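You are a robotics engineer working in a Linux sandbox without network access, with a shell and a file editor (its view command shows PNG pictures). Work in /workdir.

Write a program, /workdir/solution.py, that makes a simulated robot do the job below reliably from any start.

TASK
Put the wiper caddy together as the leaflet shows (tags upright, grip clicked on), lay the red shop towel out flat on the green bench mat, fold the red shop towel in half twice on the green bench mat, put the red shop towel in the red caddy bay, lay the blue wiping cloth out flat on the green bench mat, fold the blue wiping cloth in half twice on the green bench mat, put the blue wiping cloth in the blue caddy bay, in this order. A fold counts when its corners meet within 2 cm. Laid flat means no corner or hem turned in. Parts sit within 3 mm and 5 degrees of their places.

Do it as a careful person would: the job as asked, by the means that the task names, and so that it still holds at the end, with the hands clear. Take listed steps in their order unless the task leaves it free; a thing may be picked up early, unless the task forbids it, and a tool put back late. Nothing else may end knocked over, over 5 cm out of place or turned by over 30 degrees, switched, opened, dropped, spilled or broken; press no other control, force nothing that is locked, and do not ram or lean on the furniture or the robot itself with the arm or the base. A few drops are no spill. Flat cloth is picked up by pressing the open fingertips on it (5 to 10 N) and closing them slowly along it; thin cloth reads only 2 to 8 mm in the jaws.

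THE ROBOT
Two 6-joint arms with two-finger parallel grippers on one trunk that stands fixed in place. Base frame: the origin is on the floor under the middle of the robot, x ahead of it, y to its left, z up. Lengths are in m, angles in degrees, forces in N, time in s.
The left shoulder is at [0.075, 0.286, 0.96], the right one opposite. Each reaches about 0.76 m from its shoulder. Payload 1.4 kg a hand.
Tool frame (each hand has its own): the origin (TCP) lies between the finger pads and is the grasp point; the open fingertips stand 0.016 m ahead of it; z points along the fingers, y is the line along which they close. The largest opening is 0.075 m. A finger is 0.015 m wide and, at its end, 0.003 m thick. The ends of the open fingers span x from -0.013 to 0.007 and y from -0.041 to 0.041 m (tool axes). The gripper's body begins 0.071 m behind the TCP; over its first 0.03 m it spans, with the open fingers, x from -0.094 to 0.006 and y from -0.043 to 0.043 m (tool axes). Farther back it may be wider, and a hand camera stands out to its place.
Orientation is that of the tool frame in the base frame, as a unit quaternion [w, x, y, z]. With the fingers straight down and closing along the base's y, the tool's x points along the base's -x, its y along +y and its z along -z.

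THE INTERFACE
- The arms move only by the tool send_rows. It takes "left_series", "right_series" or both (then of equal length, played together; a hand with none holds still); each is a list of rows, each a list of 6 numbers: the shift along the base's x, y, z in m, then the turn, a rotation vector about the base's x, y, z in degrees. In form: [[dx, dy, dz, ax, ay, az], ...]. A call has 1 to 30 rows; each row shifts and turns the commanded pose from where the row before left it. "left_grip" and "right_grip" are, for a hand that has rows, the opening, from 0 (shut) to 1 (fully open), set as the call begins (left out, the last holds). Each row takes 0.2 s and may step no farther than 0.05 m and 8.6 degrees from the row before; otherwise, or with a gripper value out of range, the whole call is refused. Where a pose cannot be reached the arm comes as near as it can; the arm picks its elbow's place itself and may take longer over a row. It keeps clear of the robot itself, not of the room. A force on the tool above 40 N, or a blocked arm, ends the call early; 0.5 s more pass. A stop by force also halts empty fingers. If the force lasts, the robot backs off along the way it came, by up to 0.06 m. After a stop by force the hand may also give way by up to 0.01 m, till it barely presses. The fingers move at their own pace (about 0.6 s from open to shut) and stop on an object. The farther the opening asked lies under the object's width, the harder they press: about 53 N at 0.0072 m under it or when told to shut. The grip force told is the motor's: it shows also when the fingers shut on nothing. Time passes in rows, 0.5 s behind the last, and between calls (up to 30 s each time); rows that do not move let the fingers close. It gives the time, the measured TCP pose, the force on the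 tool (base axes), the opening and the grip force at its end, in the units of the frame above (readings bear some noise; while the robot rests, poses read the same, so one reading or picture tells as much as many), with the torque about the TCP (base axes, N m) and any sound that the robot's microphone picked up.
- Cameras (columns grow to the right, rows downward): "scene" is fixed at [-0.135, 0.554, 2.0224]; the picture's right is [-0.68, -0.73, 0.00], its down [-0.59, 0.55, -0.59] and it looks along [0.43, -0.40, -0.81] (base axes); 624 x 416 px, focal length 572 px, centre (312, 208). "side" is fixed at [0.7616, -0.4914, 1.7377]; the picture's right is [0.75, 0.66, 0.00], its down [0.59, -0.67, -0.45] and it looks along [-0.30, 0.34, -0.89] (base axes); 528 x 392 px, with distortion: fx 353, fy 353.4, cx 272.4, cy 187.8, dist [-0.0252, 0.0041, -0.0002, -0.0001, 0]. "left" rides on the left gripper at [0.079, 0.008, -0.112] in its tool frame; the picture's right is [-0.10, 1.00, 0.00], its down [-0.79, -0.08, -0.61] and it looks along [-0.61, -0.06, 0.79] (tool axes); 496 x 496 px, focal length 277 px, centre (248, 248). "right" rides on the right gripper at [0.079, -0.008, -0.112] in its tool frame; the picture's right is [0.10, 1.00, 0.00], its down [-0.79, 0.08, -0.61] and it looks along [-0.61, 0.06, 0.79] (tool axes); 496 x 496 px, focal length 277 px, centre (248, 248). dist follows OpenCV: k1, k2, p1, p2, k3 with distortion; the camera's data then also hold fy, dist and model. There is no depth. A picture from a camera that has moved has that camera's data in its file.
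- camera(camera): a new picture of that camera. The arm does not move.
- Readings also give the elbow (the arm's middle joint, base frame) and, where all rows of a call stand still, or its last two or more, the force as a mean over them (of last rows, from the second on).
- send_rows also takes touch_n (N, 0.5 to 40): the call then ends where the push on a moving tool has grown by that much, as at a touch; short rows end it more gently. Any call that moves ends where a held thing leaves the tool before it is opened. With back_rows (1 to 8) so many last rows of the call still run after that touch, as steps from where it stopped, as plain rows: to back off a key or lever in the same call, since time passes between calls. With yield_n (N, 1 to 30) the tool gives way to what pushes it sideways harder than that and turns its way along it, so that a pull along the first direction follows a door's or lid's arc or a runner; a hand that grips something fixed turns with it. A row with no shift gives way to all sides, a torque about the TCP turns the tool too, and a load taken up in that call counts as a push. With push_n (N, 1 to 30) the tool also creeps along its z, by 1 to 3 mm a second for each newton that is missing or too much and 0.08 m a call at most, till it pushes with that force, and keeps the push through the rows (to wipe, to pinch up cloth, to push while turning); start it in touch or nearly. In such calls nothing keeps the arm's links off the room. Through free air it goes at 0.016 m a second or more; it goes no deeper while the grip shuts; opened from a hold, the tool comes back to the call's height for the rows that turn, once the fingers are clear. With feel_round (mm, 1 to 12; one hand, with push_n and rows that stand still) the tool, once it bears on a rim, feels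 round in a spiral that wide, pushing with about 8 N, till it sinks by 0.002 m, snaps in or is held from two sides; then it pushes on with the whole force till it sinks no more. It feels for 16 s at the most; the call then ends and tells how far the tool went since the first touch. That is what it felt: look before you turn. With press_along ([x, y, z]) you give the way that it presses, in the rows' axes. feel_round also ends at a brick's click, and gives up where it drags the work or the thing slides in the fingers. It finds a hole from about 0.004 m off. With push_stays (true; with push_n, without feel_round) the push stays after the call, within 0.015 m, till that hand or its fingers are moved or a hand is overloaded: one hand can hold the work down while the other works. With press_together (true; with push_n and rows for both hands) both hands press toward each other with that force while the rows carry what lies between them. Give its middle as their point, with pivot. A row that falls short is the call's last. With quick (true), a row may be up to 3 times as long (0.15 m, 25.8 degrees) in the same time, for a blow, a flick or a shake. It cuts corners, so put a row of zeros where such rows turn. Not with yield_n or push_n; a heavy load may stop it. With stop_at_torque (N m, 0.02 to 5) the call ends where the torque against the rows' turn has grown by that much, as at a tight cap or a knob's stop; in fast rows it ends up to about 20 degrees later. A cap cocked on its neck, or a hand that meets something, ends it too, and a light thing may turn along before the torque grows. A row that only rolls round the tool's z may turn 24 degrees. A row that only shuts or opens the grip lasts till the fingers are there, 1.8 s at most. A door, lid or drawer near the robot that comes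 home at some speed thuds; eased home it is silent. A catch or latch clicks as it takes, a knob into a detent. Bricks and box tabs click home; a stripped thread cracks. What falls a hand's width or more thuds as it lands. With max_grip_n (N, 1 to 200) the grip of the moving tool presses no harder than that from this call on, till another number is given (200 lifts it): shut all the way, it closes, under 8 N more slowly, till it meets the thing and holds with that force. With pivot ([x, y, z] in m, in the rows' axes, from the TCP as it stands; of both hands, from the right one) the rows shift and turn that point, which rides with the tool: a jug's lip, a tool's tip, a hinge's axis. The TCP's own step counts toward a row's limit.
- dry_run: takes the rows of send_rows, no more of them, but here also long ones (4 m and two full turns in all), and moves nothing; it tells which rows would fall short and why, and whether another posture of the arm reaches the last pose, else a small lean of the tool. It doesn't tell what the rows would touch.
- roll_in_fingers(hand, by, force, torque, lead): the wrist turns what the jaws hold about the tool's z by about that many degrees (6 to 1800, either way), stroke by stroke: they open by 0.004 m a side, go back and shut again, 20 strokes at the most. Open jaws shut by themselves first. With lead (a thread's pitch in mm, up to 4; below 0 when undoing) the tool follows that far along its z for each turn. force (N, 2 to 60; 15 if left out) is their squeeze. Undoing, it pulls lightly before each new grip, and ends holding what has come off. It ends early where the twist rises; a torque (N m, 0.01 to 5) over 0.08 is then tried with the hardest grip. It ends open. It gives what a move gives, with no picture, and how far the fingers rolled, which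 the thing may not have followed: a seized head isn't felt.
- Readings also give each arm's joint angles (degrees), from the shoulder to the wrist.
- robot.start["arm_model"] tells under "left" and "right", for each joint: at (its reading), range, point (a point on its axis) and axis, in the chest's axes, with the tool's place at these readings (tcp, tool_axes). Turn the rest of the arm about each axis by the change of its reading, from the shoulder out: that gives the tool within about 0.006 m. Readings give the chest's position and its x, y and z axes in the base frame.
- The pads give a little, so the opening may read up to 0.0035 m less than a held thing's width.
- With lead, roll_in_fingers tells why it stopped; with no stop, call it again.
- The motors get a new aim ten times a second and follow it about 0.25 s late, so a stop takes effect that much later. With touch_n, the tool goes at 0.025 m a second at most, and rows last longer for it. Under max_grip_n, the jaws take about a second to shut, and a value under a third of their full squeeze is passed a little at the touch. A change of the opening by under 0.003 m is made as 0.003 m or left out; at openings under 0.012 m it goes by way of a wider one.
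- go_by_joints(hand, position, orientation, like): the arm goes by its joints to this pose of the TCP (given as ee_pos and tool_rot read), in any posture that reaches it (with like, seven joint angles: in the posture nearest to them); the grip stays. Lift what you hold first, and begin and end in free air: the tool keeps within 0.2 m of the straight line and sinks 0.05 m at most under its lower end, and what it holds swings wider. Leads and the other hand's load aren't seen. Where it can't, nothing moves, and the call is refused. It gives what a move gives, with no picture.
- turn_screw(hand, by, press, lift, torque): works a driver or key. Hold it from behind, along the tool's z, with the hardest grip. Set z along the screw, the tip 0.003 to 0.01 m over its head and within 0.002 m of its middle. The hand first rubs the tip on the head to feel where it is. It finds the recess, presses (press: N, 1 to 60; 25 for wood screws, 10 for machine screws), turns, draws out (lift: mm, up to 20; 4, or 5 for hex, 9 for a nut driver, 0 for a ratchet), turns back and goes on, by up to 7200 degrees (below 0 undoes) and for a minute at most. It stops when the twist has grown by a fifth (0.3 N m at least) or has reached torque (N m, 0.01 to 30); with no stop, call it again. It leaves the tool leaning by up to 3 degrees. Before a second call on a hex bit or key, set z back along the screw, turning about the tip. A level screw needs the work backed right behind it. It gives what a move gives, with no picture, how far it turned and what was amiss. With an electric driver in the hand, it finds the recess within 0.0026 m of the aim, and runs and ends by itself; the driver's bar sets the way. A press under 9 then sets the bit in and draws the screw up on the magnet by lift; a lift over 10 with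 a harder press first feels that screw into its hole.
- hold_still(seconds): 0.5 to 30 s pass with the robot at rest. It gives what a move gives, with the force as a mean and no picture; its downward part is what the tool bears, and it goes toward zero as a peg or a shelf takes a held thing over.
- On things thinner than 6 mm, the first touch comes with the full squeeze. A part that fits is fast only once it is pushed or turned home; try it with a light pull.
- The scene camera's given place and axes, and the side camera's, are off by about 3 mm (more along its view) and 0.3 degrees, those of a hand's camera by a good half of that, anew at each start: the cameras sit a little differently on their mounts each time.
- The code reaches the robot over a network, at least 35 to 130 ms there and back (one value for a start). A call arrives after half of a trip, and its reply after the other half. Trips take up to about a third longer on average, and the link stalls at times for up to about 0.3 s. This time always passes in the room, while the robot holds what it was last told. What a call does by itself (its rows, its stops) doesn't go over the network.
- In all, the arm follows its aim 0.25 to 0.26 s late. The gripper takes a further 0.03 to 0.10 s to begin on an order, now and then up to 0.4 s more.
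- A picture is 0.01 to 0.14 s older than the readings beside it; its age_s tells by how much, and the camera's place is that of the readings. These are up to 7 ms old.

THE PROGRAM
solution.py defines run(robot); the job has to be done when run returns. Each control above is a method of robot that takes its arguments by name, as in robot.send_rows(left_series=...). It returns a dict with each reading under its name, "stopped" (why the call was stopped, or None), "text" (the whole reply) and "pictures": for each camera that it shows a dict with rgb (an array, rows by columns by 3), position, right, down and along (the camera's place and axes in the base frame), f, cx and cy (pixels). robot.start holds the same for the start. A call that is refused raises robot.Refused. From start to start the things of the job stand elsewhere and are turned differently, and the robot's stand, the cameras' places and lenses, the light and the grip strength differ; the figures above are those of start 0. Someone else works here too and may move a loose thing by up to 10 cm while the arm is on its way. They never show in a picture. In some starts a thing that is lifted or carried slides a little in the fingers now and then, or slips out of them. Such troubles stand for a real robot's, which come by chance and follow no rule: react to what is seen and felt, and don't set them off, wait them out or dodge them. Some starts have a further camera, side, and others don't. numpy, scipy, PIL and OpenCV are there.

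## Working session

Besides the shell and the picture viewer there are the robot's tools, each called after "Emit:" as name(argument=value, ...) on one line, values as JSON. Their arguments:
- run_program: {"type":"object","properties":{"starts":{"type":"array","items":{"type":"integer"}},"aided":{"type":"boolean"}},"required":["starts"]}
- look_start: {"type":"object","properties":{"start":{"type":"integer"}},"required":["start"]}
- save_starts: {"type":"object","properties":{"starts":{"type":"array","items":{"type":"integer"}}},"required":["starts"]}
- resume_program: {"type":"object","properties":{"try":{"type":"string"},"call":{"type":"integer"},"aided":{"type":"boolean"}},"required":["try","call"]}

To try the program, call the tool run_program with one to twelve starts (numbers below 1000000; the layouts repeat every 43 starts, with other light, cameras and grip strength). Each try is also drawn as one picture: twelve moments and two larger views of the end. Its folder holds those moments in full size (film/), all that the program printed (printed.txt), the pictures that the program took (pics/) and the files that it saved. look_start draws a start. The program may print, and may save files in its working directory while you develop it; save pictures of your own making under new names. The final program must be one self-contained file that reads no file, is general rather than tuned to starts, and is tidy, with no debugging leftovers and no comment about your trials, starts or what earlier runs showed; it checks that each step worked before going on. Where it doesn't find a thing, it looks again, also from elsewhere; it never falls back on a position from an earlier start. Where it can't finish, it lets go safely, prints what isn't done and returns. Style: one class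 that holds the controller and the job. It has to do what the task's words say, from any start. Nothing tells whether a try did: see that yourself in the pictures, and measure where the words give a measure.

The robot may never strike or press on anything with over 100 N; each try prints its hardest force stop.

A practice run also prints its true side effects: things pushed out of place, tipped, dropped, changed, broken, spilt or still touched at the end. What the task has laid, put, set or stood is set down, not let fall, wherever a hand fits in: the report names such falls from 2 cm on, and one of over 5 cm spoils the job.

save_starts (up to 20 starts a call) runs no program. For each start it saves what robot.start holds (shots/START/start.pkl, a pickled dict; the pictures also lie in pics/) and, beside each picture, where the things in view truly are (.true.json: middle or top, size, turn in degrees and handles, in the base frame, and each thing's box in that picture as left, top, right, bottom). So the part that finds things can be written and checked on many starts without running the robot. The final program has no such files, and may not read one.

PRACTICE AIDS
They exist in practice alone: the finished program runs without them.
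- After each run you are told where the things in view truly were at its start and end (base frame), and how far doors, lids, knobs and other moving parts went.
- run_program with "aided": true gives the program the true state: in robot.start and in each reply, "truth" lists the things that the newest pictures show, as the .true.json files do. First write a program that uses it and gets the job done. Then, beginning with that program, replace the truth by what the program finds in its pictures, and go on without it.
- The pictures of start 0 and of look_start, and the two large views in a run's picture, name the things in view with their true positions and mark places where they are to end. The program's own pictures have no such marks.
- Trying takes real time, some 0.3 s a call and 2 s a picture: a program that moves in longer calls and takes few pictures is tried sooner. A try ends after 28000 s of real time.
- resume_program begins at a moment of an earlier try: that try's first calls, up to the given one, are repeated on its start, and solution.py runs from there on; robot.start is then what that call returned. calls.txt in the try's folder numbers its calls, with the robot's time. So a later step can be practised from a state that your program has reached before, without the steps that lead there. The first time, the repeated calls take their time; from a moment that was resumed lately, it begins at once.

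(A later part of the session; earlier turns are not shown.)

View /workdir/v/a.png

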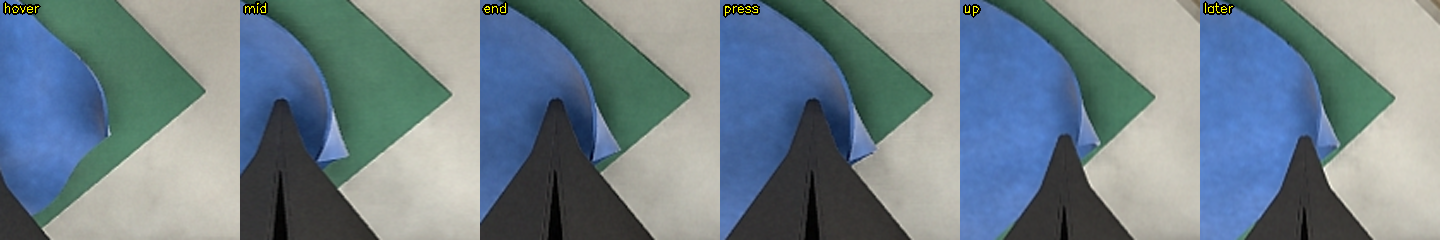

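```bash
cd /workdir; cat src/10_head.py
```

```text
"""Assemble the wiper caddy, then spread, fold and stow the two cloths.

Places are in metres in the bench frame: its origin is on the bench top under
the middle of the green mat, x runs away from the robot, y to its left, z up.
A pose is a pair (position, rotation matrix).
"""
import itertools
import re
from functools import partial

import cv2
import numpy as np
from scipy.ndimage import gaussian_filter1d, maximum_filter1d
from scipy.optimize import least_squares, minimize
from scipy.spatial.transform import Rotation

HANDS = ('left', 'right')
SIDE = {'left': 1, 'right': -1}
OTHER = {'left': 'right', 'right': 'left'}
X, Y, Z = np.eye(3)

# The robot.
FINGERS_DOWN = np.diag([-1.0, 1.0, -1.0])
ARM_FOOT = np.array([0.06, 0.3, 0.96])
SHOULDER_OFFSET, UPPER_ARM, WRIST_LINK = 0.02, 0.264, 0.074
FOREARM = np.array([0.245, 0.0, 0.06])
WRIST_TO_TCP = np.array([0.044, 0.0, 0.1663])
TOOL_IN_WRIST = np.array([[0.0, 0.0, 1.0], [0.0, 1.0, 0.0], [-1.0, 0.0, 0.0]])
JOINT_RANGE = np.radians([[-148, 173], [-88, 118], [30, 175], [-88, 88], [2, 178], [-118, 118]])
JOINT_STIFFNESS = np.array([80.0, 80.0, 80.0, 10.0, 10.0, 10.0])
TRUNK_FRONT, TRUNK_TOP, NEAREST_REACH = 0.16, 0.9, 0.17
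STEADY_ELBOW = np.radians(47)
FULL_OPENING = 0.075
FINGERTIP = 0.016
# Balls (x, y, z in the tool frame, radius) that cover the fingers, the gripper and its camera.
HAND_BALLS = np.array([[-0.003, 0, 0.0, 0.018], [-0.02, 0, -0.03, 0.03], [-0.02, 0.025, -0.065, 0.03],
                       [-0.02, -0.025, -0.065, 0.03], [-0.072, 0.025, -0.065, 0.03], [-0.072, -0.025, -0.065, 0.03],
                       [-0.048, 0, -0.11, 0.036], [-0.048, 0, -0.16, 0.036], [0.03, 0, -0.118, 0.014],
                       [0.077, 0, -0.118, 0.018]])
FINGER_OUTLINE = np.array([[0.004, 0, 0.018], [0.004, 0.003, 0.018], [0.003, 0.029, -0.056], [0.003, 0.029, -0.07],
                           [0.003, 0, -0.07], [-0.05, 0, -0.028], [-0.095, 0, -0.045]])
BODY_OUTLINE = np.array([[0.003, 0, -0.052], [0.003, 0.05, -0.052], [0.0, 0.05, -0.11], [0.0, 0, -0.11]])
# Spread of the terms that make up an arm's pose error, as error_terms() orders them.
ERROR_SPREAD = np.r_[[0.03] * 6, [0.015] * 3, [0.012] * 2, [0.0025] * 3, 0.0023, [0.0005] * 5,
                     [0.012] * 3, [0.003] * 12, [0.0005] * 3]
POSE_NOISE = np.r_[[0.0007] * 3, [0.0015] * 3]

# The bench, the mat, the caddy and the leaflet.
BENCH_HEIGHT = 0.74
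MAT_HALF, MAT_TOP, MAT_COLOUR = 0.165, 0.002, np.array([0.65, 1.0, 0.8])
PATCH_HALF, PATCH_TOP = np.array([0.06, 0.065]), 0.005
BAY_X = {'red': -0.0972, 'blue': 0.0972}
CADDY_HALF, CADDY_TOP = np.array([0.193, 0.1]), 0.05
CADDY_WALLS = [((0, 0.0985, 0), (0.386, 0.003, 0.05)), ((0, -0.0985, 0), (0.386, 0.003, 0.05)),
               ((0.1915, 0, 0), (0.003, 0.2, 0.05)), ((-0.1915, 0, 0), (0.003, 0.2, 0.05))]
LEAFLET_SIZE, LEAFLET_LEAN = (0.02, 0.42, 0.306), 30

# The caddy's parts: their sizes, how high their feet are in their stands, and how much of them a stand hides.
PART_SIZE = {'divider': (0.192, 0.005, 0.084), 'grip': (0.09, 0.024, 0.026),
             'red tag': (0.06, 0.004, 0.07), 'blue tag': (0.06, 0.004, 0.07)}
PART_FOOT = {'divider': 0.006, 'grip': 0.0, 'red tag': 0.006, 'blue tag': 0.006}
STAND_DEPTH = 0.02
# Where their feet belong in the caddy's frame (place and yaw), and how high above that they begin to go in.
PART_SEAT = {'divider': ((0, 0, 0.004), 90), 'grip': ((0, 0, 0.074), 90),
             'red tag': ((-0.0997, 0.1028, 0.004), 0), 'blue tag': ((0.0997, 0.1028, 0.004), 0)}
PART_MOUTH = {'divider': 0.046, 'grip': 0.014, 'red tag': 0.032, 'blue tag': 0.032}
# How far they may be rolled over when they have fallen, the likeliest first.
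PART_ROLLS = {'divider': (90, 70, 50, 25), 'grip': (78, 180), 'red tag': (90, 65, 45, 20), 'blue tag': (90, 65, 45, 20)}
PART_MATCH = 0.36
CARRY_HEIGHT = 0.19
# What the right hand looks at to find them, and its yaw for each.
OVERVIEW = (((0.0, -0.12, 0), 20), ((0.2, -0.08, 0), 20), ((0.25, -0.35, 0), -5), ((0.15, -0.48, 0), -45), ((-0.04, -0.5, 0), -75))

# The cloths, and the part of the bench that is mapped to find them.
CLOTH_SIDE, CLOTH_TOP = 0.27, 0.004
BLUNT, SHORT_HEM = 0.006, 0.006
# After one fold and after two: the size, and by how much its sides may be too long and its corners missing.
FOLDED_SIZE = {1: (CLOTH_SIDE / 2, CLOTH_SIDE), 2: (CLOTH_SIDE / 2, CLOTH_SIDE / 2)}
LONG_SIDES = {1: (0.011, 0.011, 0.011, 0.011), 2: (0.0105, 0.005, 0.012, 0.011)}
MISSING_CORNERS = {1: (0.012, 0.0095, 0.0095, 0.012), 2: (0.011, 0.0075, 0.012, 0.013)}
PINCH_WIDTH, WIDE_PINCH, PINCH_FORCE = 0.036, 0.046, 7.0
OVERHANG, HEM_HOLD, HEM_STEP, HEM_LIFT, SCOOP_ASIDE, SCOOP_DEPTH = 0.01, 0.0075, 0.0105, 0.008, 0.015, 0.017
# What the jaws read at least with a ridge of two hems in them, and what a ridge of one hem never reaches.
THIN_RIDGE, THICK_RIDGE = 0.0024, 0.0037
SPREAD_STEPS, STROKES, FOLD_MISSES = 80, 12, 12
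MAP_LOW, MAP_HIGH, MAP_STEP = np.array([-0.3, -0.46]), np.array([0.38, 0.6]), 0.0015


# ---------------------------------------------------------------- geometry

def unit(vector):
    vector = np.asarray(vector, float)
    return vector / (np.linalg.norm(vector, axis=-1, keepdims=True) + 1e-12)


def length(vector):
    return np.linalg.norm(vector, axis=-1)


def cross(a, b):
    return a[..., 0] * b[..., 1] - a[..., 1] * b[..., 0]


def turn(axis, degrees):
    return from_rotvec(np.radians(degrees) * unit(axis))


def from_rotvec(vector):
    return cv2.Rodrigues(np.asarray(vector, float))[0]


def to_rotvec(rotation):
    return Rotation.from_matrix(rotation).as_rotvec()


def heading(vector):
    return np.degrees(np.arctan2(vector[1], vector[0]))


def toward(degrees):
    return np.array([np.cos(np.radians(degrees)), np.sin(np.radians(degrees)), 0.0])


def wrap(degrees, period=360):
    return (degrees + period / 2) % period - period / 2


def at_height(point, z):
    return np.array([point[0], point[1], z])


def shifted(pose, shift):
    return pose[0] + shift, pose[1]


def compose(outer, inner):
    return outer[0] + outer[1] @ inner[0], outer[1] @ inner[1]


def inverse(pose):
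    return -pose[1].T @ pose[0], pose[1].T


def carried(pose, points):
    """Points given in the frame of the pose, in the outer frame."""
    return np.asarray(points, float) @ pose[1].T + pose[0]


def nudged(pose, twist, about=None):
    """The pose shifted by twist[:3] and turned by twist[3:] about a point (its origin if left out)."""
    about = pose[0] if about is None else about
    rotation = from_rotvec(twist[3:6])
    return about + twist[:3] + rotation @ (pose[0] - about), rotation @ pose[1]


def twist_between(start, end):
    return np.r_[end[0] - start[0], to_rotvec(end[1] @ start[1].T)]


def hand_rotation(yaw, lean=0.0, lean_heading=None):
    """Fingers down and turned by yaw, then with their tips swung out toward lean_heading."""
    lean_heading = yaw if lean_heading is None else lean_heading
    return turn(toward(lean_heading - 90), lean) @ turn(Z, yaw) @ FINGERS_DOWN


def tipped(tilt):
    """The rotation that tips the upright toward a level vector by as many degrees as that is long."""
    return from_rotvec(np.radians(np.cross(Z, tilt)))


def swing_and_yaw(rotation):
    """Split a hand's rotation into the swing from straight down (a rotation vector) and the yaw."""
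    swing = unit(np.cross(-Z, rotation[:, 2])) * np.arccos(np.clip(-rotation[2, 2], -1, 1))
    return swing, heading(-(from_rotvec(-swing) @ rotation)[:, 0])


def bay_floor(caddy, colour):
    """The pose of the middle of a bay's coloured floor."""
    return compose(caddy, (np.array([BAY_X[colour], 0, PATCH_TOP]), np.eye(3)))


def jacobian(function, x):
    value = function(x)
    return value, np.stack([(function(x + 1e-6 * e) - value) / 1e-6 for e in np.eye(len(x))], 1)


# ---------------------------------------------------------------- the arms, in the robot's base frame

def arm_joints(hand, pose):
    """The joint angles for a tool pose, and the least room to a limit (below 0: out of reach)."""
    side = SIDE[hand]
    wrist = pose[0] - pose[1] @ WRIST_TO_TCP - ARM_FOOT * [1, side, 1]
    azimuth = np.arctan2(wrist[1], wrist[0])
    c, s = np.cos(azimuth), np.sin(azimuth)
    m = np.array([[c, s, 0], [-s, c, 0], [0, 0, 1]]) @ pose[1] @ TOOL_IN_WRIST.T
    pitch, sway, roll = np.arctan2(-m[2, 0], m[0, 0]), np.arcsin(np.clip(m[1, 0], -1, 1)), np.arctan2(-m[1, 2], m[1, 1])
    out = np.hypot(wrist[0], wrist[1]) - SHOULDER_OFFSET - WRIST_LINK * np.cos(pitch)
    up = wrist[2] + WRIST_LINK * np.sin(pitch)
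    forearm = length(FOREARM)
    stretch = (out ** 2 + up ** 2 - UPPER_ARM ** 2 - forearm ** 2) / (2 * UPPER_ARM * forearm)
    bend = np.arccos(np.clip(stretch, -1, 1))
    shoulder = np.arctan2(out, up) - np.arctan2(forearm * np.sin(bend), UPPER_ARM + forearm * np.cos(bend))
    elbow = bend + np.arctan2(FOREARM[2], FOREARM[0])
    q = np.array([-side * azimuth, shoulder, elbow, pitch - shoulder - elbow + np.pi / 2,
                  np.pi / 2 + side * sway, -side * roll])
    return q, min((q - JOINT_RANGE[:, 0]).min(), (JOINT_RANGE[:, 1] - q).min(), 1.5 * (1 - stretch))


def arm_axes(hand, q):
    """The direction of each joint's axis, a point on it, and the tool's pose."""
    side = SIDE[hand]
    base = from_rotvec(-side * q[0] * Z)
    upper = base @ from_rotvec(q[1] * Y)
    fore = upper @ from_rotvec((q[2] - np.pi / 2) * Y)
    link = fore @ from_rotvec(q[3] * Y)
    wrist = link @ from_rotvec(side * (q[4] - np.pi / 2) * Z)
    points = np.cumsum([ARM_FOOT * [1, side, 1], SHOULDER_OFFSET * base[:, 0], UPPER_ARM * upper[:, 2],
                        fore @ FOREARM, WRIST_LINK * link[:, 0], 0.035 * wrist[:, 0]], axis=0)
    axes = np.array([-side * Z, base[:, 1], base[:, 1], base[:, 1], side * link[:, 2], -side * wrist[:, 0]])
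    tool = wrist @ from_rotvec(-side * q[5] * X) @ TOOL_IN_WRIST
    return axes, points, (points[4] + tool @ WRIST_TO_TCP, tool)


def arm_balls(hand, pose):
    """The centres and radii of balls that cover the hand and then the arm."""
    axes, points, _ = arm_axes(hand, arm_joints(hand, pose)[0])
    raised = points[2] + 0.05 * unit(np.cross(points[3] - points[2], axes[2]))
    centres = np.vstack([carried(pose, HAND_BALLS[:, :3]), points[4] + 0.066 * SIDE[hand] * axes[4],
                         np.linspace(points[3], raised, 6), np.linspace(points[2], points[1], 5)])
    return centres, np.r_[HAND_BALLS[:, 3], 0.046, 0.052, [0.056] * 5, 0.066, [0.056] * 4]


def ball_gap(a, b):
    return (length(a[0][:, None] - b[0][None]) - a[1][:, None] - b[1][None]).min()


def arms_apart(left, right, gap):
    """Whether the arms' balls keep a gap, and neither is hooked behind the other."""
    return all(ball_gap((left[0] + aside * Y, left[1]), right) > gap - aside / 8 for aside in (0, 0.04, 0.08, 0.12))


def jaw_points(pose, opening):
    """Points all over both fingers and the gripper's body."""
    body = np.array(list(itertools.product((-0.094, 0.006), (0, 0.043), (-0.071, -0.101))))
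    ends = np.vstack([list(itertools.combinations(corners, 2)) for corners in (FINGER_OUTLINE + opening / 2 * Y, body)])
    half = np.linspace(ends[:, 0], ends[:, 1], 9).reshape(-1, 3)
    return carried(pose, np.r_[half, half * [1, -1, 1]])


def box_corners(foot, size):
    return carried(foot, np.array(list(itertools.product((-0.5, 0.5), (-0.5, 0.5), (0, 1)))) * size)


def box_gap(points, foot, size):
    """How far points lie outside a box, given by the pose under its middle and its size."""
    off = abs(carried(inverse(foot), points) - size[2] / 2 * Z) - np.array(size) / 2
    return length(np.maximum(off, 0)) + np.minimum(off.max(-1), 0)


def error_terms(hand, pose, play):
    """How the true tool moves off its reading (6 x n) with each source of error: joint zeros,
    the arm's mounting, the hand's mounting, backlash, sag under weight and eccentric encoders."""
    q = arm_joints(hand, pose)[0]
    axes, points, _ = arm_axes(hand, q)
    joints = np.c_[np.cross(axes, pose[0] - points), axes]
    masses = np.array([1.3, 1.0, 0.45, 0.4, 0.7])
    centres = np.r_[(points[1:4] + points[2:5]) / 2, [points[5], points[5] + 0.05 * pose[1][:, 2]]]
    loads = [2 * masses[i - 1:] @ np.cross(centres[i - 1:] - points[i], -Z) @ axes[i] for i in (1, 2, 3)]
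    nothing = np.zeros((3, 3))
    return np.vstack([joints, np.eye(3, 6), np.c_[np.cross([X, Y], pose[0] - points[0]), [X, Y]],
                      np.c_[nothing, pose[1].T], joints * play[:, None], joints[1:4] * np.c_[loads],
                      joints * np.sin(q)[:, None], joints * np.cos(q)[:, None], np.c_[pose[1].T, nothing]]).T


# ---------------------------------------------------------------- pictures

def project(view, points, camera=None):
    """The pixels at which a picture shows the points."""
    position, rotation = camera or view['camera']
    local = (np.asarray(points, float) - position) @ rotation
    flat = local[..., :2] / np.maximum(local[..., 2:], 1e-3)
    square = np.minimum((flat ** 2).sum(-1, keepdims=True), 2)
    return flat * (1 + square * (view['lens'][0] + square * view['lens'][1])) * view['focus'] + view['centre']


def rays(view, pixels, camera=None):
    bent = (np.asarray(pixels, float) - view['centre']) / view['focus']
    flat = bent
    for _ in range(3 if view['lens'].any() else 0):
        square = (flat ** 2).sum(-1, keepdims=True)
        flat = bent / (1 + square * (view['lens'][0] + square * view['lens'][1]))
    return unit(np.concatenate([flat, np.ones(flat.shape[:-1] + (1,))], -1) @ (camera or view['camera'])[1].T)


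def on_plane(view, pixels, z, camera=None):
    """The points at height z that a picture shows at the pixels."""
    position = (camera or view['camera'])[0]
    direction = rays(view, pixels, camera)
    return position + direction * ((z - position[2]) / np.minimum(direction[..., 2], -1e-3))[..., None]


def sample(image, pixels, outside=0):
    """The image's values between pixels."""
    pixels = np.asarray(pixels, np.float32)
    count = pixels.size // 2
    grid = np.resize(pixels, (count // 1024 + 1, 1024, 2))
    values = cv2.remap(image, grid, None, cv2.INTER_LINEAR, borderMode=cv2.BORDER_CONSTANT, borderValue=[outside] * 3)
    return values.reshape((-1,) + image.shape[2:])[:count].reshape(pixels.shape[:-1] + image.shape[2:])


def disc(radius):
    return cv2.getStructuringElement(cv2.MORPH_ELLIPSE, (2 * radius + 1, 2 * radius + 1))


def colour_masks(rgb):
    r, g, b = np.moveaxis(cv2.GaussianBlur(rgb.astype(np.float32), (0, 0), 0.8) + 4, 2, 0)
    masks = {'green': (g > 1.18 * r) & (g > 1.07 * b),
             'red': (r > 1.3 * g) & (r > 1.3 * b) & (r - g > 2.2 * (g - b)),
             'blue': (b > 1.42 * r) & (b > 1.17 * g)}
    return {name: mask.astype(np.uint8) for name, mask in masks.items()}


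def white_balance(rgb):
    """The gains that give the mat its own colour; None if the picture shows too little of it.
    To find the mat, the lightest parts of the picture are taken to be grey."""
    light = rgb[rgb.min(2) >= np.percentile(rgb.min(2), 75)] + 1.0
    green = colour_masks(rgb / np.median(light / light[:, 1:2], 0))['green']
    mat = rgb[cv2.erode(green * (rgb[..., 1] > 45), disc(4)) > 0]
    return (MAT_COLOUR / np.median(mat / mat[:, 1:2], 0)).astype(np.float32) if len(mat) > 2000 else None


def outline_points(view, mask, spacing=3):
    """Points on a mask's outline, exact to a part of a pixel, where a light grey lies beyond it."""
    mask = cv2.morphologyEx(mask, cv2.MORPH_OPEN, disc(1))
    lines = [c[::spacing, 0] for c in cv2.findContours(mask, cv2.RETR_LIST, cv2.CHAIN_APPROX_NONE)[0] if len(c) > 30]
    points = np.vstack(lines + [np.zeros((0, 2))])
    points = points[((points > 5) & (points < np.array(mask.shape[::-1]) - 6)).all(1)]
    if not len(points):
        return points
    soft = cv2.GaussianBlur(mask.astype(np.float32), (0, 0), 2)
    normals = -unit(sample(np.dstack([cv2.Sobel(soft, -1, 1, 0), cv2.Sobel(soft, -1, 0, 1)]), points))
    sideways = normals[:, None, ::-1] * [1, -1]
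    for _ in range(3):
        across = points[:, None] + np.linspace(-3.5, 3.5, 15)[:, None] * normals[:, None]
        profile = sum(sample(view['image'], across + k * sideways) for k in (-1, 0, 1)) / 3
        beyond = profile[:, -2:].mean(1)
        contrast = profile[:, :2].mean(1) - beyond
        inside = ((profile - beyond[:, None]) * contrast[:, None]).sum(2) / (length(contrast)[:, None] ** 2 + 1e-6)
        offset = inside[:, 2:-2].sum(1) / 2 - 2.75
        points = points + np.clip(offset, -2, 2)[:, None] * normals
    grey = (beyond.min(1) > 70) & (beyond.max(1) < 1.3 * beyond.min(1))
    return points[grey & (abs(offset) < 0.6) & (length(contrast) > 30)]


def rectangle_misfit(view, pixels, camera, place, half):
    """How far (in pixels) outline points lie off the edge of a level rectangle."""
    points = on_plane(view, pixels, place[0][2], camera)
    off = (abs(carried(inverse(place), points)[:, :2]) - half).max(1)
    return off / length(points - camera[0]) * view['focus'][0]


def robust_fit(misfit, covariance, scales):
    """Gauss-Newton fit from a prior that shuts out ever more of the strays; gives the
    solution, the information that the picture holds about it, and the misfit left."""
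    prior = np.linalg.inv(covariance)
    x = np.zeros(len(prior))
    for scale in scales:
        off, slope = jacobian(misfit, x)
        weighted = slope.T / (1 + (off / scale) ** 2) ** 2 / scale ** 2
        information = weighted @ slope
        x = x - np.linalg.solve(information + prior, weighted @ off + prior @ x)
    return x, information, misfit(x)


def covered(view, bodies):
    """The part of a picture that convex bodies, each given by its corners, cover, with a margin."""
    mask = np.zeros(view['image'].shape[:2], np.uint8)
    for corners in bodies:
        if (unit(corners - view['camera'][0]) @ view['camera'][1][:, 2]).mean() > 0.3:
            cv2.fillConvexPoly(mask, cv2.convexHull(np.clip(project(view, corners), -3000, 3000).astype(np.int32)), 1)
    return cv2.dilate(mask, disc(4))


def hidden_pixels(view, opening, balls):
    """The part of a picture that the camera's own gripper (if it has one) and the arms' balls may hide."""
    bodies = [carried(view['tool'], outline * [1, side, 1]) for side in ((1, -1) if 'tool' in view else ())
              for outline in (FINGER_OUTLINE + [0, opening / 2, 0], BODY_OUTLINE)]
    for centre, radius in balls:
        sight = centre - view['camera'][0]
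        across = unit(np.cross(sight, view['camera'][1][:, 0]))
        bodies.append(np.array([centre + radius * turn(sight, angle) @ across for angle in range(0, 360, 30)]))
    return covered(view, bodies)


def level_grid(low, high, step, z):
    xs, ys = np.arange(low[0], high[0], step), np.arange(low[1], high[1], step)
    return np.stack(np.broadcast_arrays(xs[:, None], ys[None, :], z), -1)


def cloth_shape(colour, views):
    """A cloth as seen from above: its mask on the bench's map, outline, area, middle and corners,
    and the points of the outline beyond which no view has seen; None if there is no cloth."""
    grid = level_grid(MAP_LOW, MAP_HIGH, MAP_STEP, CLOTH_TOP)
    share, known = np.ones(grid.shape[:2], np.float32), np.zeros(grid.shape[:2], bool)
    for view in views:
        pixels = project(view, grid)
        clear = sample(view['clear'].astype(np.float32), pixels) > 0.99
        share = np.where(clear, np.minimum(share, sample(view[colour].astype(np.float32), pixels)), share)
        known |= clear
    mask = cv2.morphologyEx((known & (share > 0.5)).astype(np.uint8), cv2.MORPH_OPEN, disc(1))
    lines = cv2.findContours(cv2.morphologyEx(mask, cv2.MORPH_CLOSE, disc(2)), cv2.RETR_EXTERNAL, cv2.CHAIN_APPROX_NONE)[0]
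    line = max(lines, key=cv2.contourArea, default=None)
    if line is None or cv2.contourArea(line) * MAP_STEP ** 2 < 0.005:
        return None
    mask = cv2.drawContours(np.zeros_like(mask), [line], -1, 1, -1)
    cells = line[:, 0, ::-1]
    outline = even_loop(MAP_LOW + MAP_STEP * cells)
    return {'colour': colour, 'mask': mask, 'outline': outline, 'area': mask.sum() * MAP_STEP ** 2,
            'depth': cv2.distanceTransform(mask, cv2.DIST_L2, 5) * MAP_STEP,
            'middle': grid[mask > 0].mean(0)[:2], 'corners': outline_corners(outline),
            'unseen': (MAP_LOW + MAP_STEP * cells)[cv2.erode(known.astype(np.uint8), disc(2))[tuple(cells.T)] == 0]}


def on_map(image, points):
    return sample(image, ((np.asarray(points)[..., :2] - MAP_LOW) / MAP_STEP)[..., ::-1])


def pinch_spot(cloth, target, yaw, width):
    """The point nearest the target at which both fingertips, that far apart, come down on the cloth."""
    points = level_grid(target - 0.06, target + 0.06, 0.002, 0.0).reshape(-1, 3)
    depth = np.min([on_map(cloth['depth'], points + way * (width / 2 + 0.002) * toward(yaw + 90) + end * toward(yaw))
                    for way in (1, -1) for end in (-0.007, 0.005)], 0)
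    return points[np.argmin(length(points[:, :2] - target) + 10 * np.maximum(0.008 - depth, 0)), :2]


def even_loop(points):
    """A closed line, smoothed, running anticlockwise in steps of one millimetre."""
    points = gaussian_filter1d(points, 1.2, axis=0, mode='wrap')
    if cross(points, np.roll(points, -1, 0)).sum() < 0:
        points = points[::-1]
    points = np.r_[points, points[:1]]
    run = np.r_[0, np.cumsum(length(np.diff(points, axis=0)))]
    return np.stack([np.interp(np.arange(0, run[-1], 0.001), run, axis) for axis in points.T], 1)


def fit_line(points):
    """A point on the best line through the points, and its direction from the first toward the last."""
    middle = points.mean(0)
    direction = np.linalg.svd(points - middle, full_matrices=False)[2][0]
    return middle, direction * np.sign(direction @ (points[-1] - points[0]))


def outline_corners(outline):
    """The jutting corners of an outline, with the direction of both sides and how far each runs straight."""
    back, ahead = outline - np.roll(outline, 14, 0), np.roll(outline, -14, 0) - outline
    bend = np.degrees(np.arctan2(cross(back, ahead), (back * ahead).sum(1)))
    corners = []
    for index in np.flatnonzero((bend > 28) & (bend == maximum_filter1d(bend, 31, mode='wrap'))):
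        sides, runs = [], []
        for way in (-1, 1):
            points = outline[(index + way * np.arange(4, 400)) % len(outline)]
            sides.append(fit_line(points[:28])[1])
            runs.append(next((n for n in range(16, 390, 4)
                              if abs(cross(unit(points[n] - points[0]), points[:n] - points[0])).max() > 0.002 + 2e-5 * n),
                             390) * 0.001)
        corners.append({'index': index, 'point': outline[index], 'sides': sides, 'runs': runs,
                        'inward': unit(sides[0] + sides[1]),
                        'angle': np.degrees(np.arccos(np.clip(sides[0] @ sides[1], -1, 1)))})
    return corners


def corner_merit(corner):
    """How much a corner of the outline looks like a corner of the cloth itself, from 0 to 1."""
    square = np.exp(-((corner['angle'] - 90) / 20) ** 2)
    pointed = np.clip((100 - corner['angle']) / 30, 0, 1)
    return square * np.prod(np.minimum(1, np.array(corner['runs']) / 0.06)) + 0.35 * pointed * (1 - square)


def likely_hems(cloth):
    """Pairs of the outline's corners with their merit, those first that most look like the ends of one hem."""
    hems = []
    for a, b in itertools.permutations(cloth['corners'], 2):
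        span = b['point'] - a['point']
        between = np.roll(cloth['outline'], -a['index'], 0)[:(b['index'] - a['index']) % len(cloth['outline'])]
        bulge = cross(between - a['point'], unit(span)).max()
        share = length(span) / CLOTH_SIDE
        straight = np.exp(-bulge / 0.025) * share ** 2
        if share > 0.4:
            merit = (0.25 + corner_merit(a)) * (0.25 + corner_merit(b)) * (0.15 + straight if share < 1.05 else 0.05)
            hems.append((merit, a, b))
    return sorted(hems, key=lambda hem: -hem[0])


def cloth_corners(cloth):
    """The corners of the four-sided figure that best fits a cloth's outline: far left, near left, near right, far right."""
    outline = cloth['outline']
    yaw = wrap(cv2.minAreaRect(outline.astype(np.float32))[2], 90)
    tips = [(outline @ toward(yaw + 45 + 90 * k)[:2]).argmax() for k in range(4)]
    lines = []
    for first, last in zip(np.roll(tips, 1), tips):
        side = np.roll(outline, -first, 0)[:max((last - first) % len(outline), 12)]
        lines.append(fit_line(side[len(side) // 12:-(len(side) // 12)]))
    return np.array([a + along * cross(b - a, across) / max(cross(along, across), 0.1)
                     for (a, along), (b, across) in zip(lines, lines[1:] + lines[:1])])


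def rectangle_faults(cloth, depth, width):
    """How a cloth's outline differs from a rectangle that lies square to the robot: by how much each side
    is too long (left, near, right, far), how much of each corner is missing, and its deepest dent or bulge."""
    corners, outline = cloth_corners(cloth), cloth['outline']
    sides = np.roll(corners, -1, 0) - corners
    off = cross(outline[:, None] - corners, unit(sides)).max(1)
    return length(sides) - [depth, width] * 2, length(outline[:, None] - corners).min(0), abs(off).max()


def hem_faults(cloth):
    """For a cloth that lies nearly open: its four tips in the order of cloth_corners(), how much of each
    is turned in, and how much too short and how dented the hem is that follows each."""
    outline = cloth['outline']
    yaw = wrap(cv2.minAreaRect(outline.astype(np.float32))[2], 90)
    ends, blunt = [], []
    for k in range(4):
        diagonal = toward(yaw + 45 + 90 * k)[:2]
        out = outline @ diagonal
        ends.append(out.argmax())
        blunt.append(np.ptp(cross(outline[out > out.max() - 0.01], diagonal)) / 2 - 0.012)
    tips = outline[ends]
    hems = np.roll(tips, -1, 0) - tips
    dents = [abs(cross(np.roll(outline, -first, 0)[:(last - first) % len(outline) + 1] - outline[first], unit(hem))).max()
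             for first, last, hem in zip(ends, np.roll(ends, -1), hems)]
    return tips, np.array(blunt), CLOTH_SIDE - length(hems), np.array(dents)


def lies_flat(cloth, slack):
    """Whether a cloth lies on the mat, square to the robot, with no corner or hem turned in."""
    tips, blunt, short, dent = hem_faults(cloth)
    return (blunt.max() < BLUNT + slack / 2 and all(abs(short) - slack < [SHORT_HEM, 0.011] * 2) and dent.max() < 0.008 + slack / 2
            and abs(tips).max() < MAT_HALF + 0.006 and abs(wrap(heading(tips[0] - tips[1]), 90)) < 12)


def lies_folded(cloth, folds, slack):
    """Whether a cloth lies square on the mat with the outline that it has after so many clean folds."""
    sides, missing, dent = rectangle_faults(cloth, *FOLDED_SIZE[folds])
    return max(-sides.min() - 0.005 - 0.003 * folds, *(sides - LONG_SIDES[folds]), *(missing - MISSING_CORNERS[folds]),
               dent - 0.0075, abs(cloth['outline']).max() - MAT_HALF - 0.005) < slack


def hem_edges(view, colour, point, inward):
    """How far inward of a point a folded cloth begins, and how far the dark edge of its upper layer lies."""
    reach = np.arange(-0.03, 0.045, 0.0005)
    lines = point + reach[:, None] * inward + np.linspace(-0.013, 0.013, 27)[:, None, None] * np.cross(Z, inward)
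    cloth, light = (sample(image.astype(np.float32), project(view, lines)).reshape(9, 3, -1).mean(1)
                    for image in (view[colour], np.log(view['image'].max(2) + 10)))
    lower = reach[(cloth > 0.5).argmax(1)]
    dark = cv2.morphologyEx(light, cv2.MORPH_BLACKHAT, np.ones((1, 9))) * (reach > lower[:, None] + 0.003)
    for line in (1, 2, 3, 4):
        dark[line] += maximum_filter1d(dark[line - 1], 5)
        dark[8 - line] += maximum_filter1d(dark[9 - line], 5)
    say('PINCH edges', (lower * 1000).round(1), dark[4].max().round(2))
    return np.median(lower), reach[dark[4].argmax()] if dark[4].max() > 0.55 else np.median(lower)
```

```bash
cd /workdir; cat src/40_cloth.py; cat exp/r.py
```

```text
    # ------------------------------------------------------------ finding and pinching cloth

    def survey(self, colour):
        """The shape of a cloth on the mat, from both hands' cameras."""
        self.move({hand: self.within_reach(hand, (np.array([-0.13, 0.13 * SIDE[hand], 0.33]),
                                                  hand_rotation(-20 * SIDE[hand])), 4.0) for hand in HANDS},
                  openings=dict.fromkeys(HANDS, 0.0))
        views = [self.look(hand) for hand in HANDS]
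        if views[1]['caddy moved']:
            self.find_caddy()
        return self.whole_cloth(colour, views)

    def whole_cloth(self, colour, views):
        """The cloth's shape, with further looks at whatever part of it the views miss; None if it is nowhere
        to be seen but on its bay's floor, which has its colour."""
        places = [(-0.08, 0.33), (0.17, 0.33), (0.0, 0.0), self.caddy[0][:2], (0.05, 0.45), (0.2, 0.1)]
        alike = [box_corners(bay_floor(self.caddy, colour), np.r_[2 * PATCH_HALF, 0]),
                 box_corners(self.seat_of(colour + ' tag'), PART_SIZE[colour + ' tag'])]
        for place in places + [None]:
            cloth = cloth_shape(colour, [{**view, colour: view[colour] > covered(view, alike)} for view in views])
            if place is None or cloth and len(cloth['unseen']) < 4:
                return cloth
            if cloth:
                place = 0.7 * cloth['unseen'][len(cloth['unseen']) // 2] + 0.3 * cloth['middle']
            hand = 'left' if place[1] > -0.02 else 'right'
            self.move({hand: self.view_pose(hand, at_height(place, 0), 0.4), OTHER[hand]: self.park_pose(OTHER[hand])})
            views.append(self.look(hand))

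    @staticmethod
    def on_cloth(point, rotation):
        """The pose at which the fingertips' lowest edge lies on flat cloth at a point."""
        height = CLOTH_TOP + max(-0.007 * rotation[2, 0], 0.013 * rotation[2, 0])
        return at_height(point, height) - FINGERTIP * rotation[:, 2], rotation

    def over_cloth(self, hand, point, height, yaw, lean, tilt=np.zeros(3)):
        """A pose with the fingertips at a height over flat cloth, leaning less where the trunk is in the way."""
        for lean in np.arange(lean, -31, -5):
            pose = shifted(self.on_cloth(point, tipped(tilt) @ hand_rotation(yaw, lean)), height * Z)
            pose = self.within_reach(hand, pose, 2.0, FINGERTIP)
            if self.trunk_gap(hand, pose) > 0.027:
                break
        return pose

    def stances(self, hand, choices, opening):
        """For choices of (cost, yaw, points): the ways to set both fingertips level on the cloth
        at those points, as (cost, poses, the arm's balls at each), cheapest first."""
        found = []
        for (cost, yaw, points), lean in itertools.product(choices, range(-30, 51, 10)):
            poses = [self.on_cloth(point, hand_rotation(yaw, lean)) for point in points]
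            if arm_joints(hand, compose(self.bench, poses[0]))[1] > -0.2:
                room = min(self.room(hand, pose) for pose in poses)
                if room > 3:
                    found.append((cost + (lean / 22) ** 2 + max(0, 12 - room) / 10, poses))
        clear = ((cost, poses, [self.balls(hand, pose) for pose in poses])
                 for cost, poses in sorted(found, key=lambda stance: stance[0])
                 if all(self.trunk_gap(hand, pose) > 0.035 and self.gap_to_things(hand, pose, opening) > 0.008 for pose in poses))
        return list(itertools.islice(clear, 45))

    def pinch_stances(self, hand, cloth, target, width, yaw=None):
        """The stances for pinching near a target, with the ridge along yaw if that is given."""
        ahead = self.bearing(hand, at_height(target, 0))
        first = ahead if yaw is None else ahead + wrap(yaw - ahead, 180)
        choices = []
        for off in range(-165, 181, 15):
            spot = pinch_spot(cloth, target, first + off, width)
            cost = length(spot - target) / 0.012 + abs(off) / 120 + (0 if yaw is None else abs(wrap(off, 180)) / 14)
            choices.append((cost, first + off, [spot]))
        return self.stances(hand, choices, width)

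    @staticmethod
    def best_stance(stances, gap=0.03):
        """Of each hand's stances the cheapest that keep the arms apart: their poses (None if there are none) and cost."""
        for left, right in sorted(itertools.product(stances['left'], stances['right']), key=lambda pair: pair[0][0] + pair[1][0]):
            if all(arms_apart(*balls, gap) for balls in zip(left[2], right[2])):
                return {'left': left[1], 'right': right[1]}, left[0] + right[0]
        return None, np.inf

    def slide(self, legs, force):
        """Press the fingertips on what lies under them and slide it along legs, each of which is a path for every hand."""
        trail = {hand: self.trail(hand) for hand in legs[0]}
        self.press({hand: path[0] for hand, path in legs[0].items()}, force)
        say('STROKE on', [((self.pose(h)[0] - p[0][0]) * 1000).round() for h, p in legs[0].items()])
        for paths in legs:
            ways = {hand: unit(path[-1][0] - path[0][0]) for hand, path in paths.items()}
            if not self.move({hand: [shifted(self.pushing(hand, pose, force * (0.9 * ways[hand] - Z)), trail[hand]) for pose in path[1:]]
                              for hand, path in paths.items()}, speed=0.06):
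                return
            lack = {hand: np.clip((path[-1][0] - self.pose(hand)[0]) @ ways[hand], 0, 0.015) for hand, path in paths.items()}
            if max(lack.values()) > 0.003:
                self.move({hand: shifted(self.aim(hand), lack[hand] * ways[hand]) for hand in paths}, speed=0.05)
            say('STROKE off', [((self.pose(h)[0] - paths[h][-1][0]) * 1000).round() for h in paths])

    def stroke(self, legs, opening, force):
        """Come down from above, slide along the legs and lift off; tells whether the hands got there."""
        say('STROKE', opening, {h: self.wrist_state(h, p[0]).round().tolist() for h, p in legs[0].items()})
        self.plan({hand: path[0] for hand, path in legs[0].items()})
        if not self.hover({hand: shifted(path[0], 0.015 * unit(path[0][0] - path[-1][0])) for hand, path in legs[0].items()}, opening):
            return False
        self.slide(legs, force)
        self.lift_off(legs[0])
        return True

    def lift_off(self, hands):
        self.move({hand: [shifted(self.pose(hand), rise * Z) for rise in (0.012, 0.06)] for hand in hands}, speed=0.12)

    def hover(self, poses, opening):
        """Bring the hands to just above poses on the bench. Hands that are to stand one behind
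        the other come in low from their own sides, so that the arms do not cross."""
        stops = dict.fromkeys(poses, [max(0.1, min(self.pose(hand)[0][2] for hand in poses) - 0.18) * Z])
        if len(poses) == 2 and poses['left'][0][1] - poses['right'][0][1] < 0.12:
            stops = {hand: [0.045 * Z + SIDE[hand] * max(0, 0.06 - SIDE[hand] * pose[0][1]) * Y, 0.035 * Z] for hand, pose in poses.items()}
        return self.move({hand: [shifted(pose, stop) for stop in stops[hand] + [0.014 * Z]] for hand, pose in poses.items()},
                         openings=dict.fromkeys(poses, opening), max_grip_n=200)

    def holds_cloth(self, hands):
        return all(0.0008 < self.opening(hand) < 0.025 for hand in hands)

    def press(self, poses, force):
        """Set the fingertips down at the poses and press on the bench."""
        trail = {hand: self.aim(hand)[0] - self.pose(hand)[0] for hand in poses}
        return self.move({hand: [shifted(pose, trail[hand]), shifted(self.pushing(hand, pose, -force * Z), trail[hand])]
                          for hand, pose in poses.items()}, speed=0.035)

    def nip(self, poses):
        """Press the open fingertips on the cloth and close them; gives the hands that have caught nothing."""
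        self.press(poses, PINCH_FORCE)
        self.set_fingers(dict.fromkeys(poses, 0.0))
        return [hand for hand in poses if not self.holds_cloth([hand])]

    def pinch(self, poses, middle, width=PINCH_WIDTH):
        """Pinch up the cloth, after a miss again nearer its middle; tells whether every hand has caught it."""
        poses, empty = dict(poses), list(poses)
        if not self.hover(poses, width):
            return False
        for attempt in range(3):
            self.nip({hand: poses[hand] for hand in empty})
            empty = [hand for hand in poses if not self.holds_cloth([hand])]
            if not empty or attempt == 2:
                break
            self.move({hand: shifted(poses[hand], 0.02 * Z) for hand in empty}, openings=dict.fromkeys(empty, 0.015))
            for hand in empty:
                poses[hand] = shifted(poses[hand], 0.006 * unit(at_height(middle - poses[hand][0][:2], 0)))
            self.move({hand: [shifted(poses[hand], rise * Z) for rise in (0.03, 0.014)] for hand in empty},
                      openings=dict.fromkeys(empty, width + 0.004 * attempt))
        self.move({hand: shifted(pose, 0.03 * Z) for hand, pose in poses.items()}, speed=0.1, openings=dict.fromkeys(poses, 0.0))
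        return self.holds_cloth(poses)

    def unpinch(self, poses, width):
        """Press the fingertips down and open them, which draws the pinched ridges flat."""
        self.press(poses, 3)
        self.set_fingers(dict.fromkeys(poses, width))
        self.lift_off(poses)

    def let_go(self, hands, width=0.03):
        self.set_fingers(dict.fromkeys(hands, width))
        self.shift(hands, 0.08 * Z)

    def put_down(self, hands):
        """Give up a grip: lower whatever cloth the hands hold, and let go of it."""
        if any(self.holds_cloth([hand]) for hand in hands):
            self.move({hand: shifted(self.pose(hand), (0.012 - self.tips(hand)[2]) * Z) for hand in hands}, speed=0.08)
        self.let_go(hands)
        return False
def body(j,col):
    cloth=j.survey(col); q=cloth_corners(cloth); k=1; hand='left'; inward=unit(q[k-2]-q[k])
    def tip(t,cam='left'):
        j.picture(cam); c=j.true(j.nm,'own_corners'); p=c[length(c[:,:2]-q[k]).argmin()]; f=j.tips(hand)
        say('TIP',j.robot.n,t,'in %.0f side %.0f z %.0f'%((p[:2]-q[k])@inward*1000,cross(inward,p[:2]-q[k])*1000,p[2]*1000),'finger %.0f %.0f %.0f'%((f[:2]-q[k])@inward*1000,cross(inward,f[:2]-q[k])*1000,f[2]*1000))
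    route=[q[k]+d*inward for d in (0.05,0.02,0.007,0.0)]
    P=j.stances(hand,[(abs(off)/30,heading(inward)+sq+off,route) for sq in (90,-90) for off in range(-30,31,15)],0.0)[0][1]
    j.hover({hand:P[0]},0.0); tip('hover')
    j.move({hand:shifted(P[0],0.005*Z)},speed=0.05); trail=j.trail(hand)
    j.move({hand:shifted(P[1],0.003*Z+trail)},speed=0.05); tip('mid')
    j.move({hand:shifted(P[2],0.003*Z+trail)},speed=0.05); tip('end')
    j.press({hand:P[2]},5); tip('press')
    j.move({hand:shifted(j.pose(hand),0.03*Z)},speed=0.08); tip('up')
    j.note(j.robot.hold_still(seconds=2)); tip('later')
    j.survey(col)
def run(robot):
    j=Dev(robot); j.restore('057_start317',256); j.nm=NAME['blue']; body(j,'blue')
```

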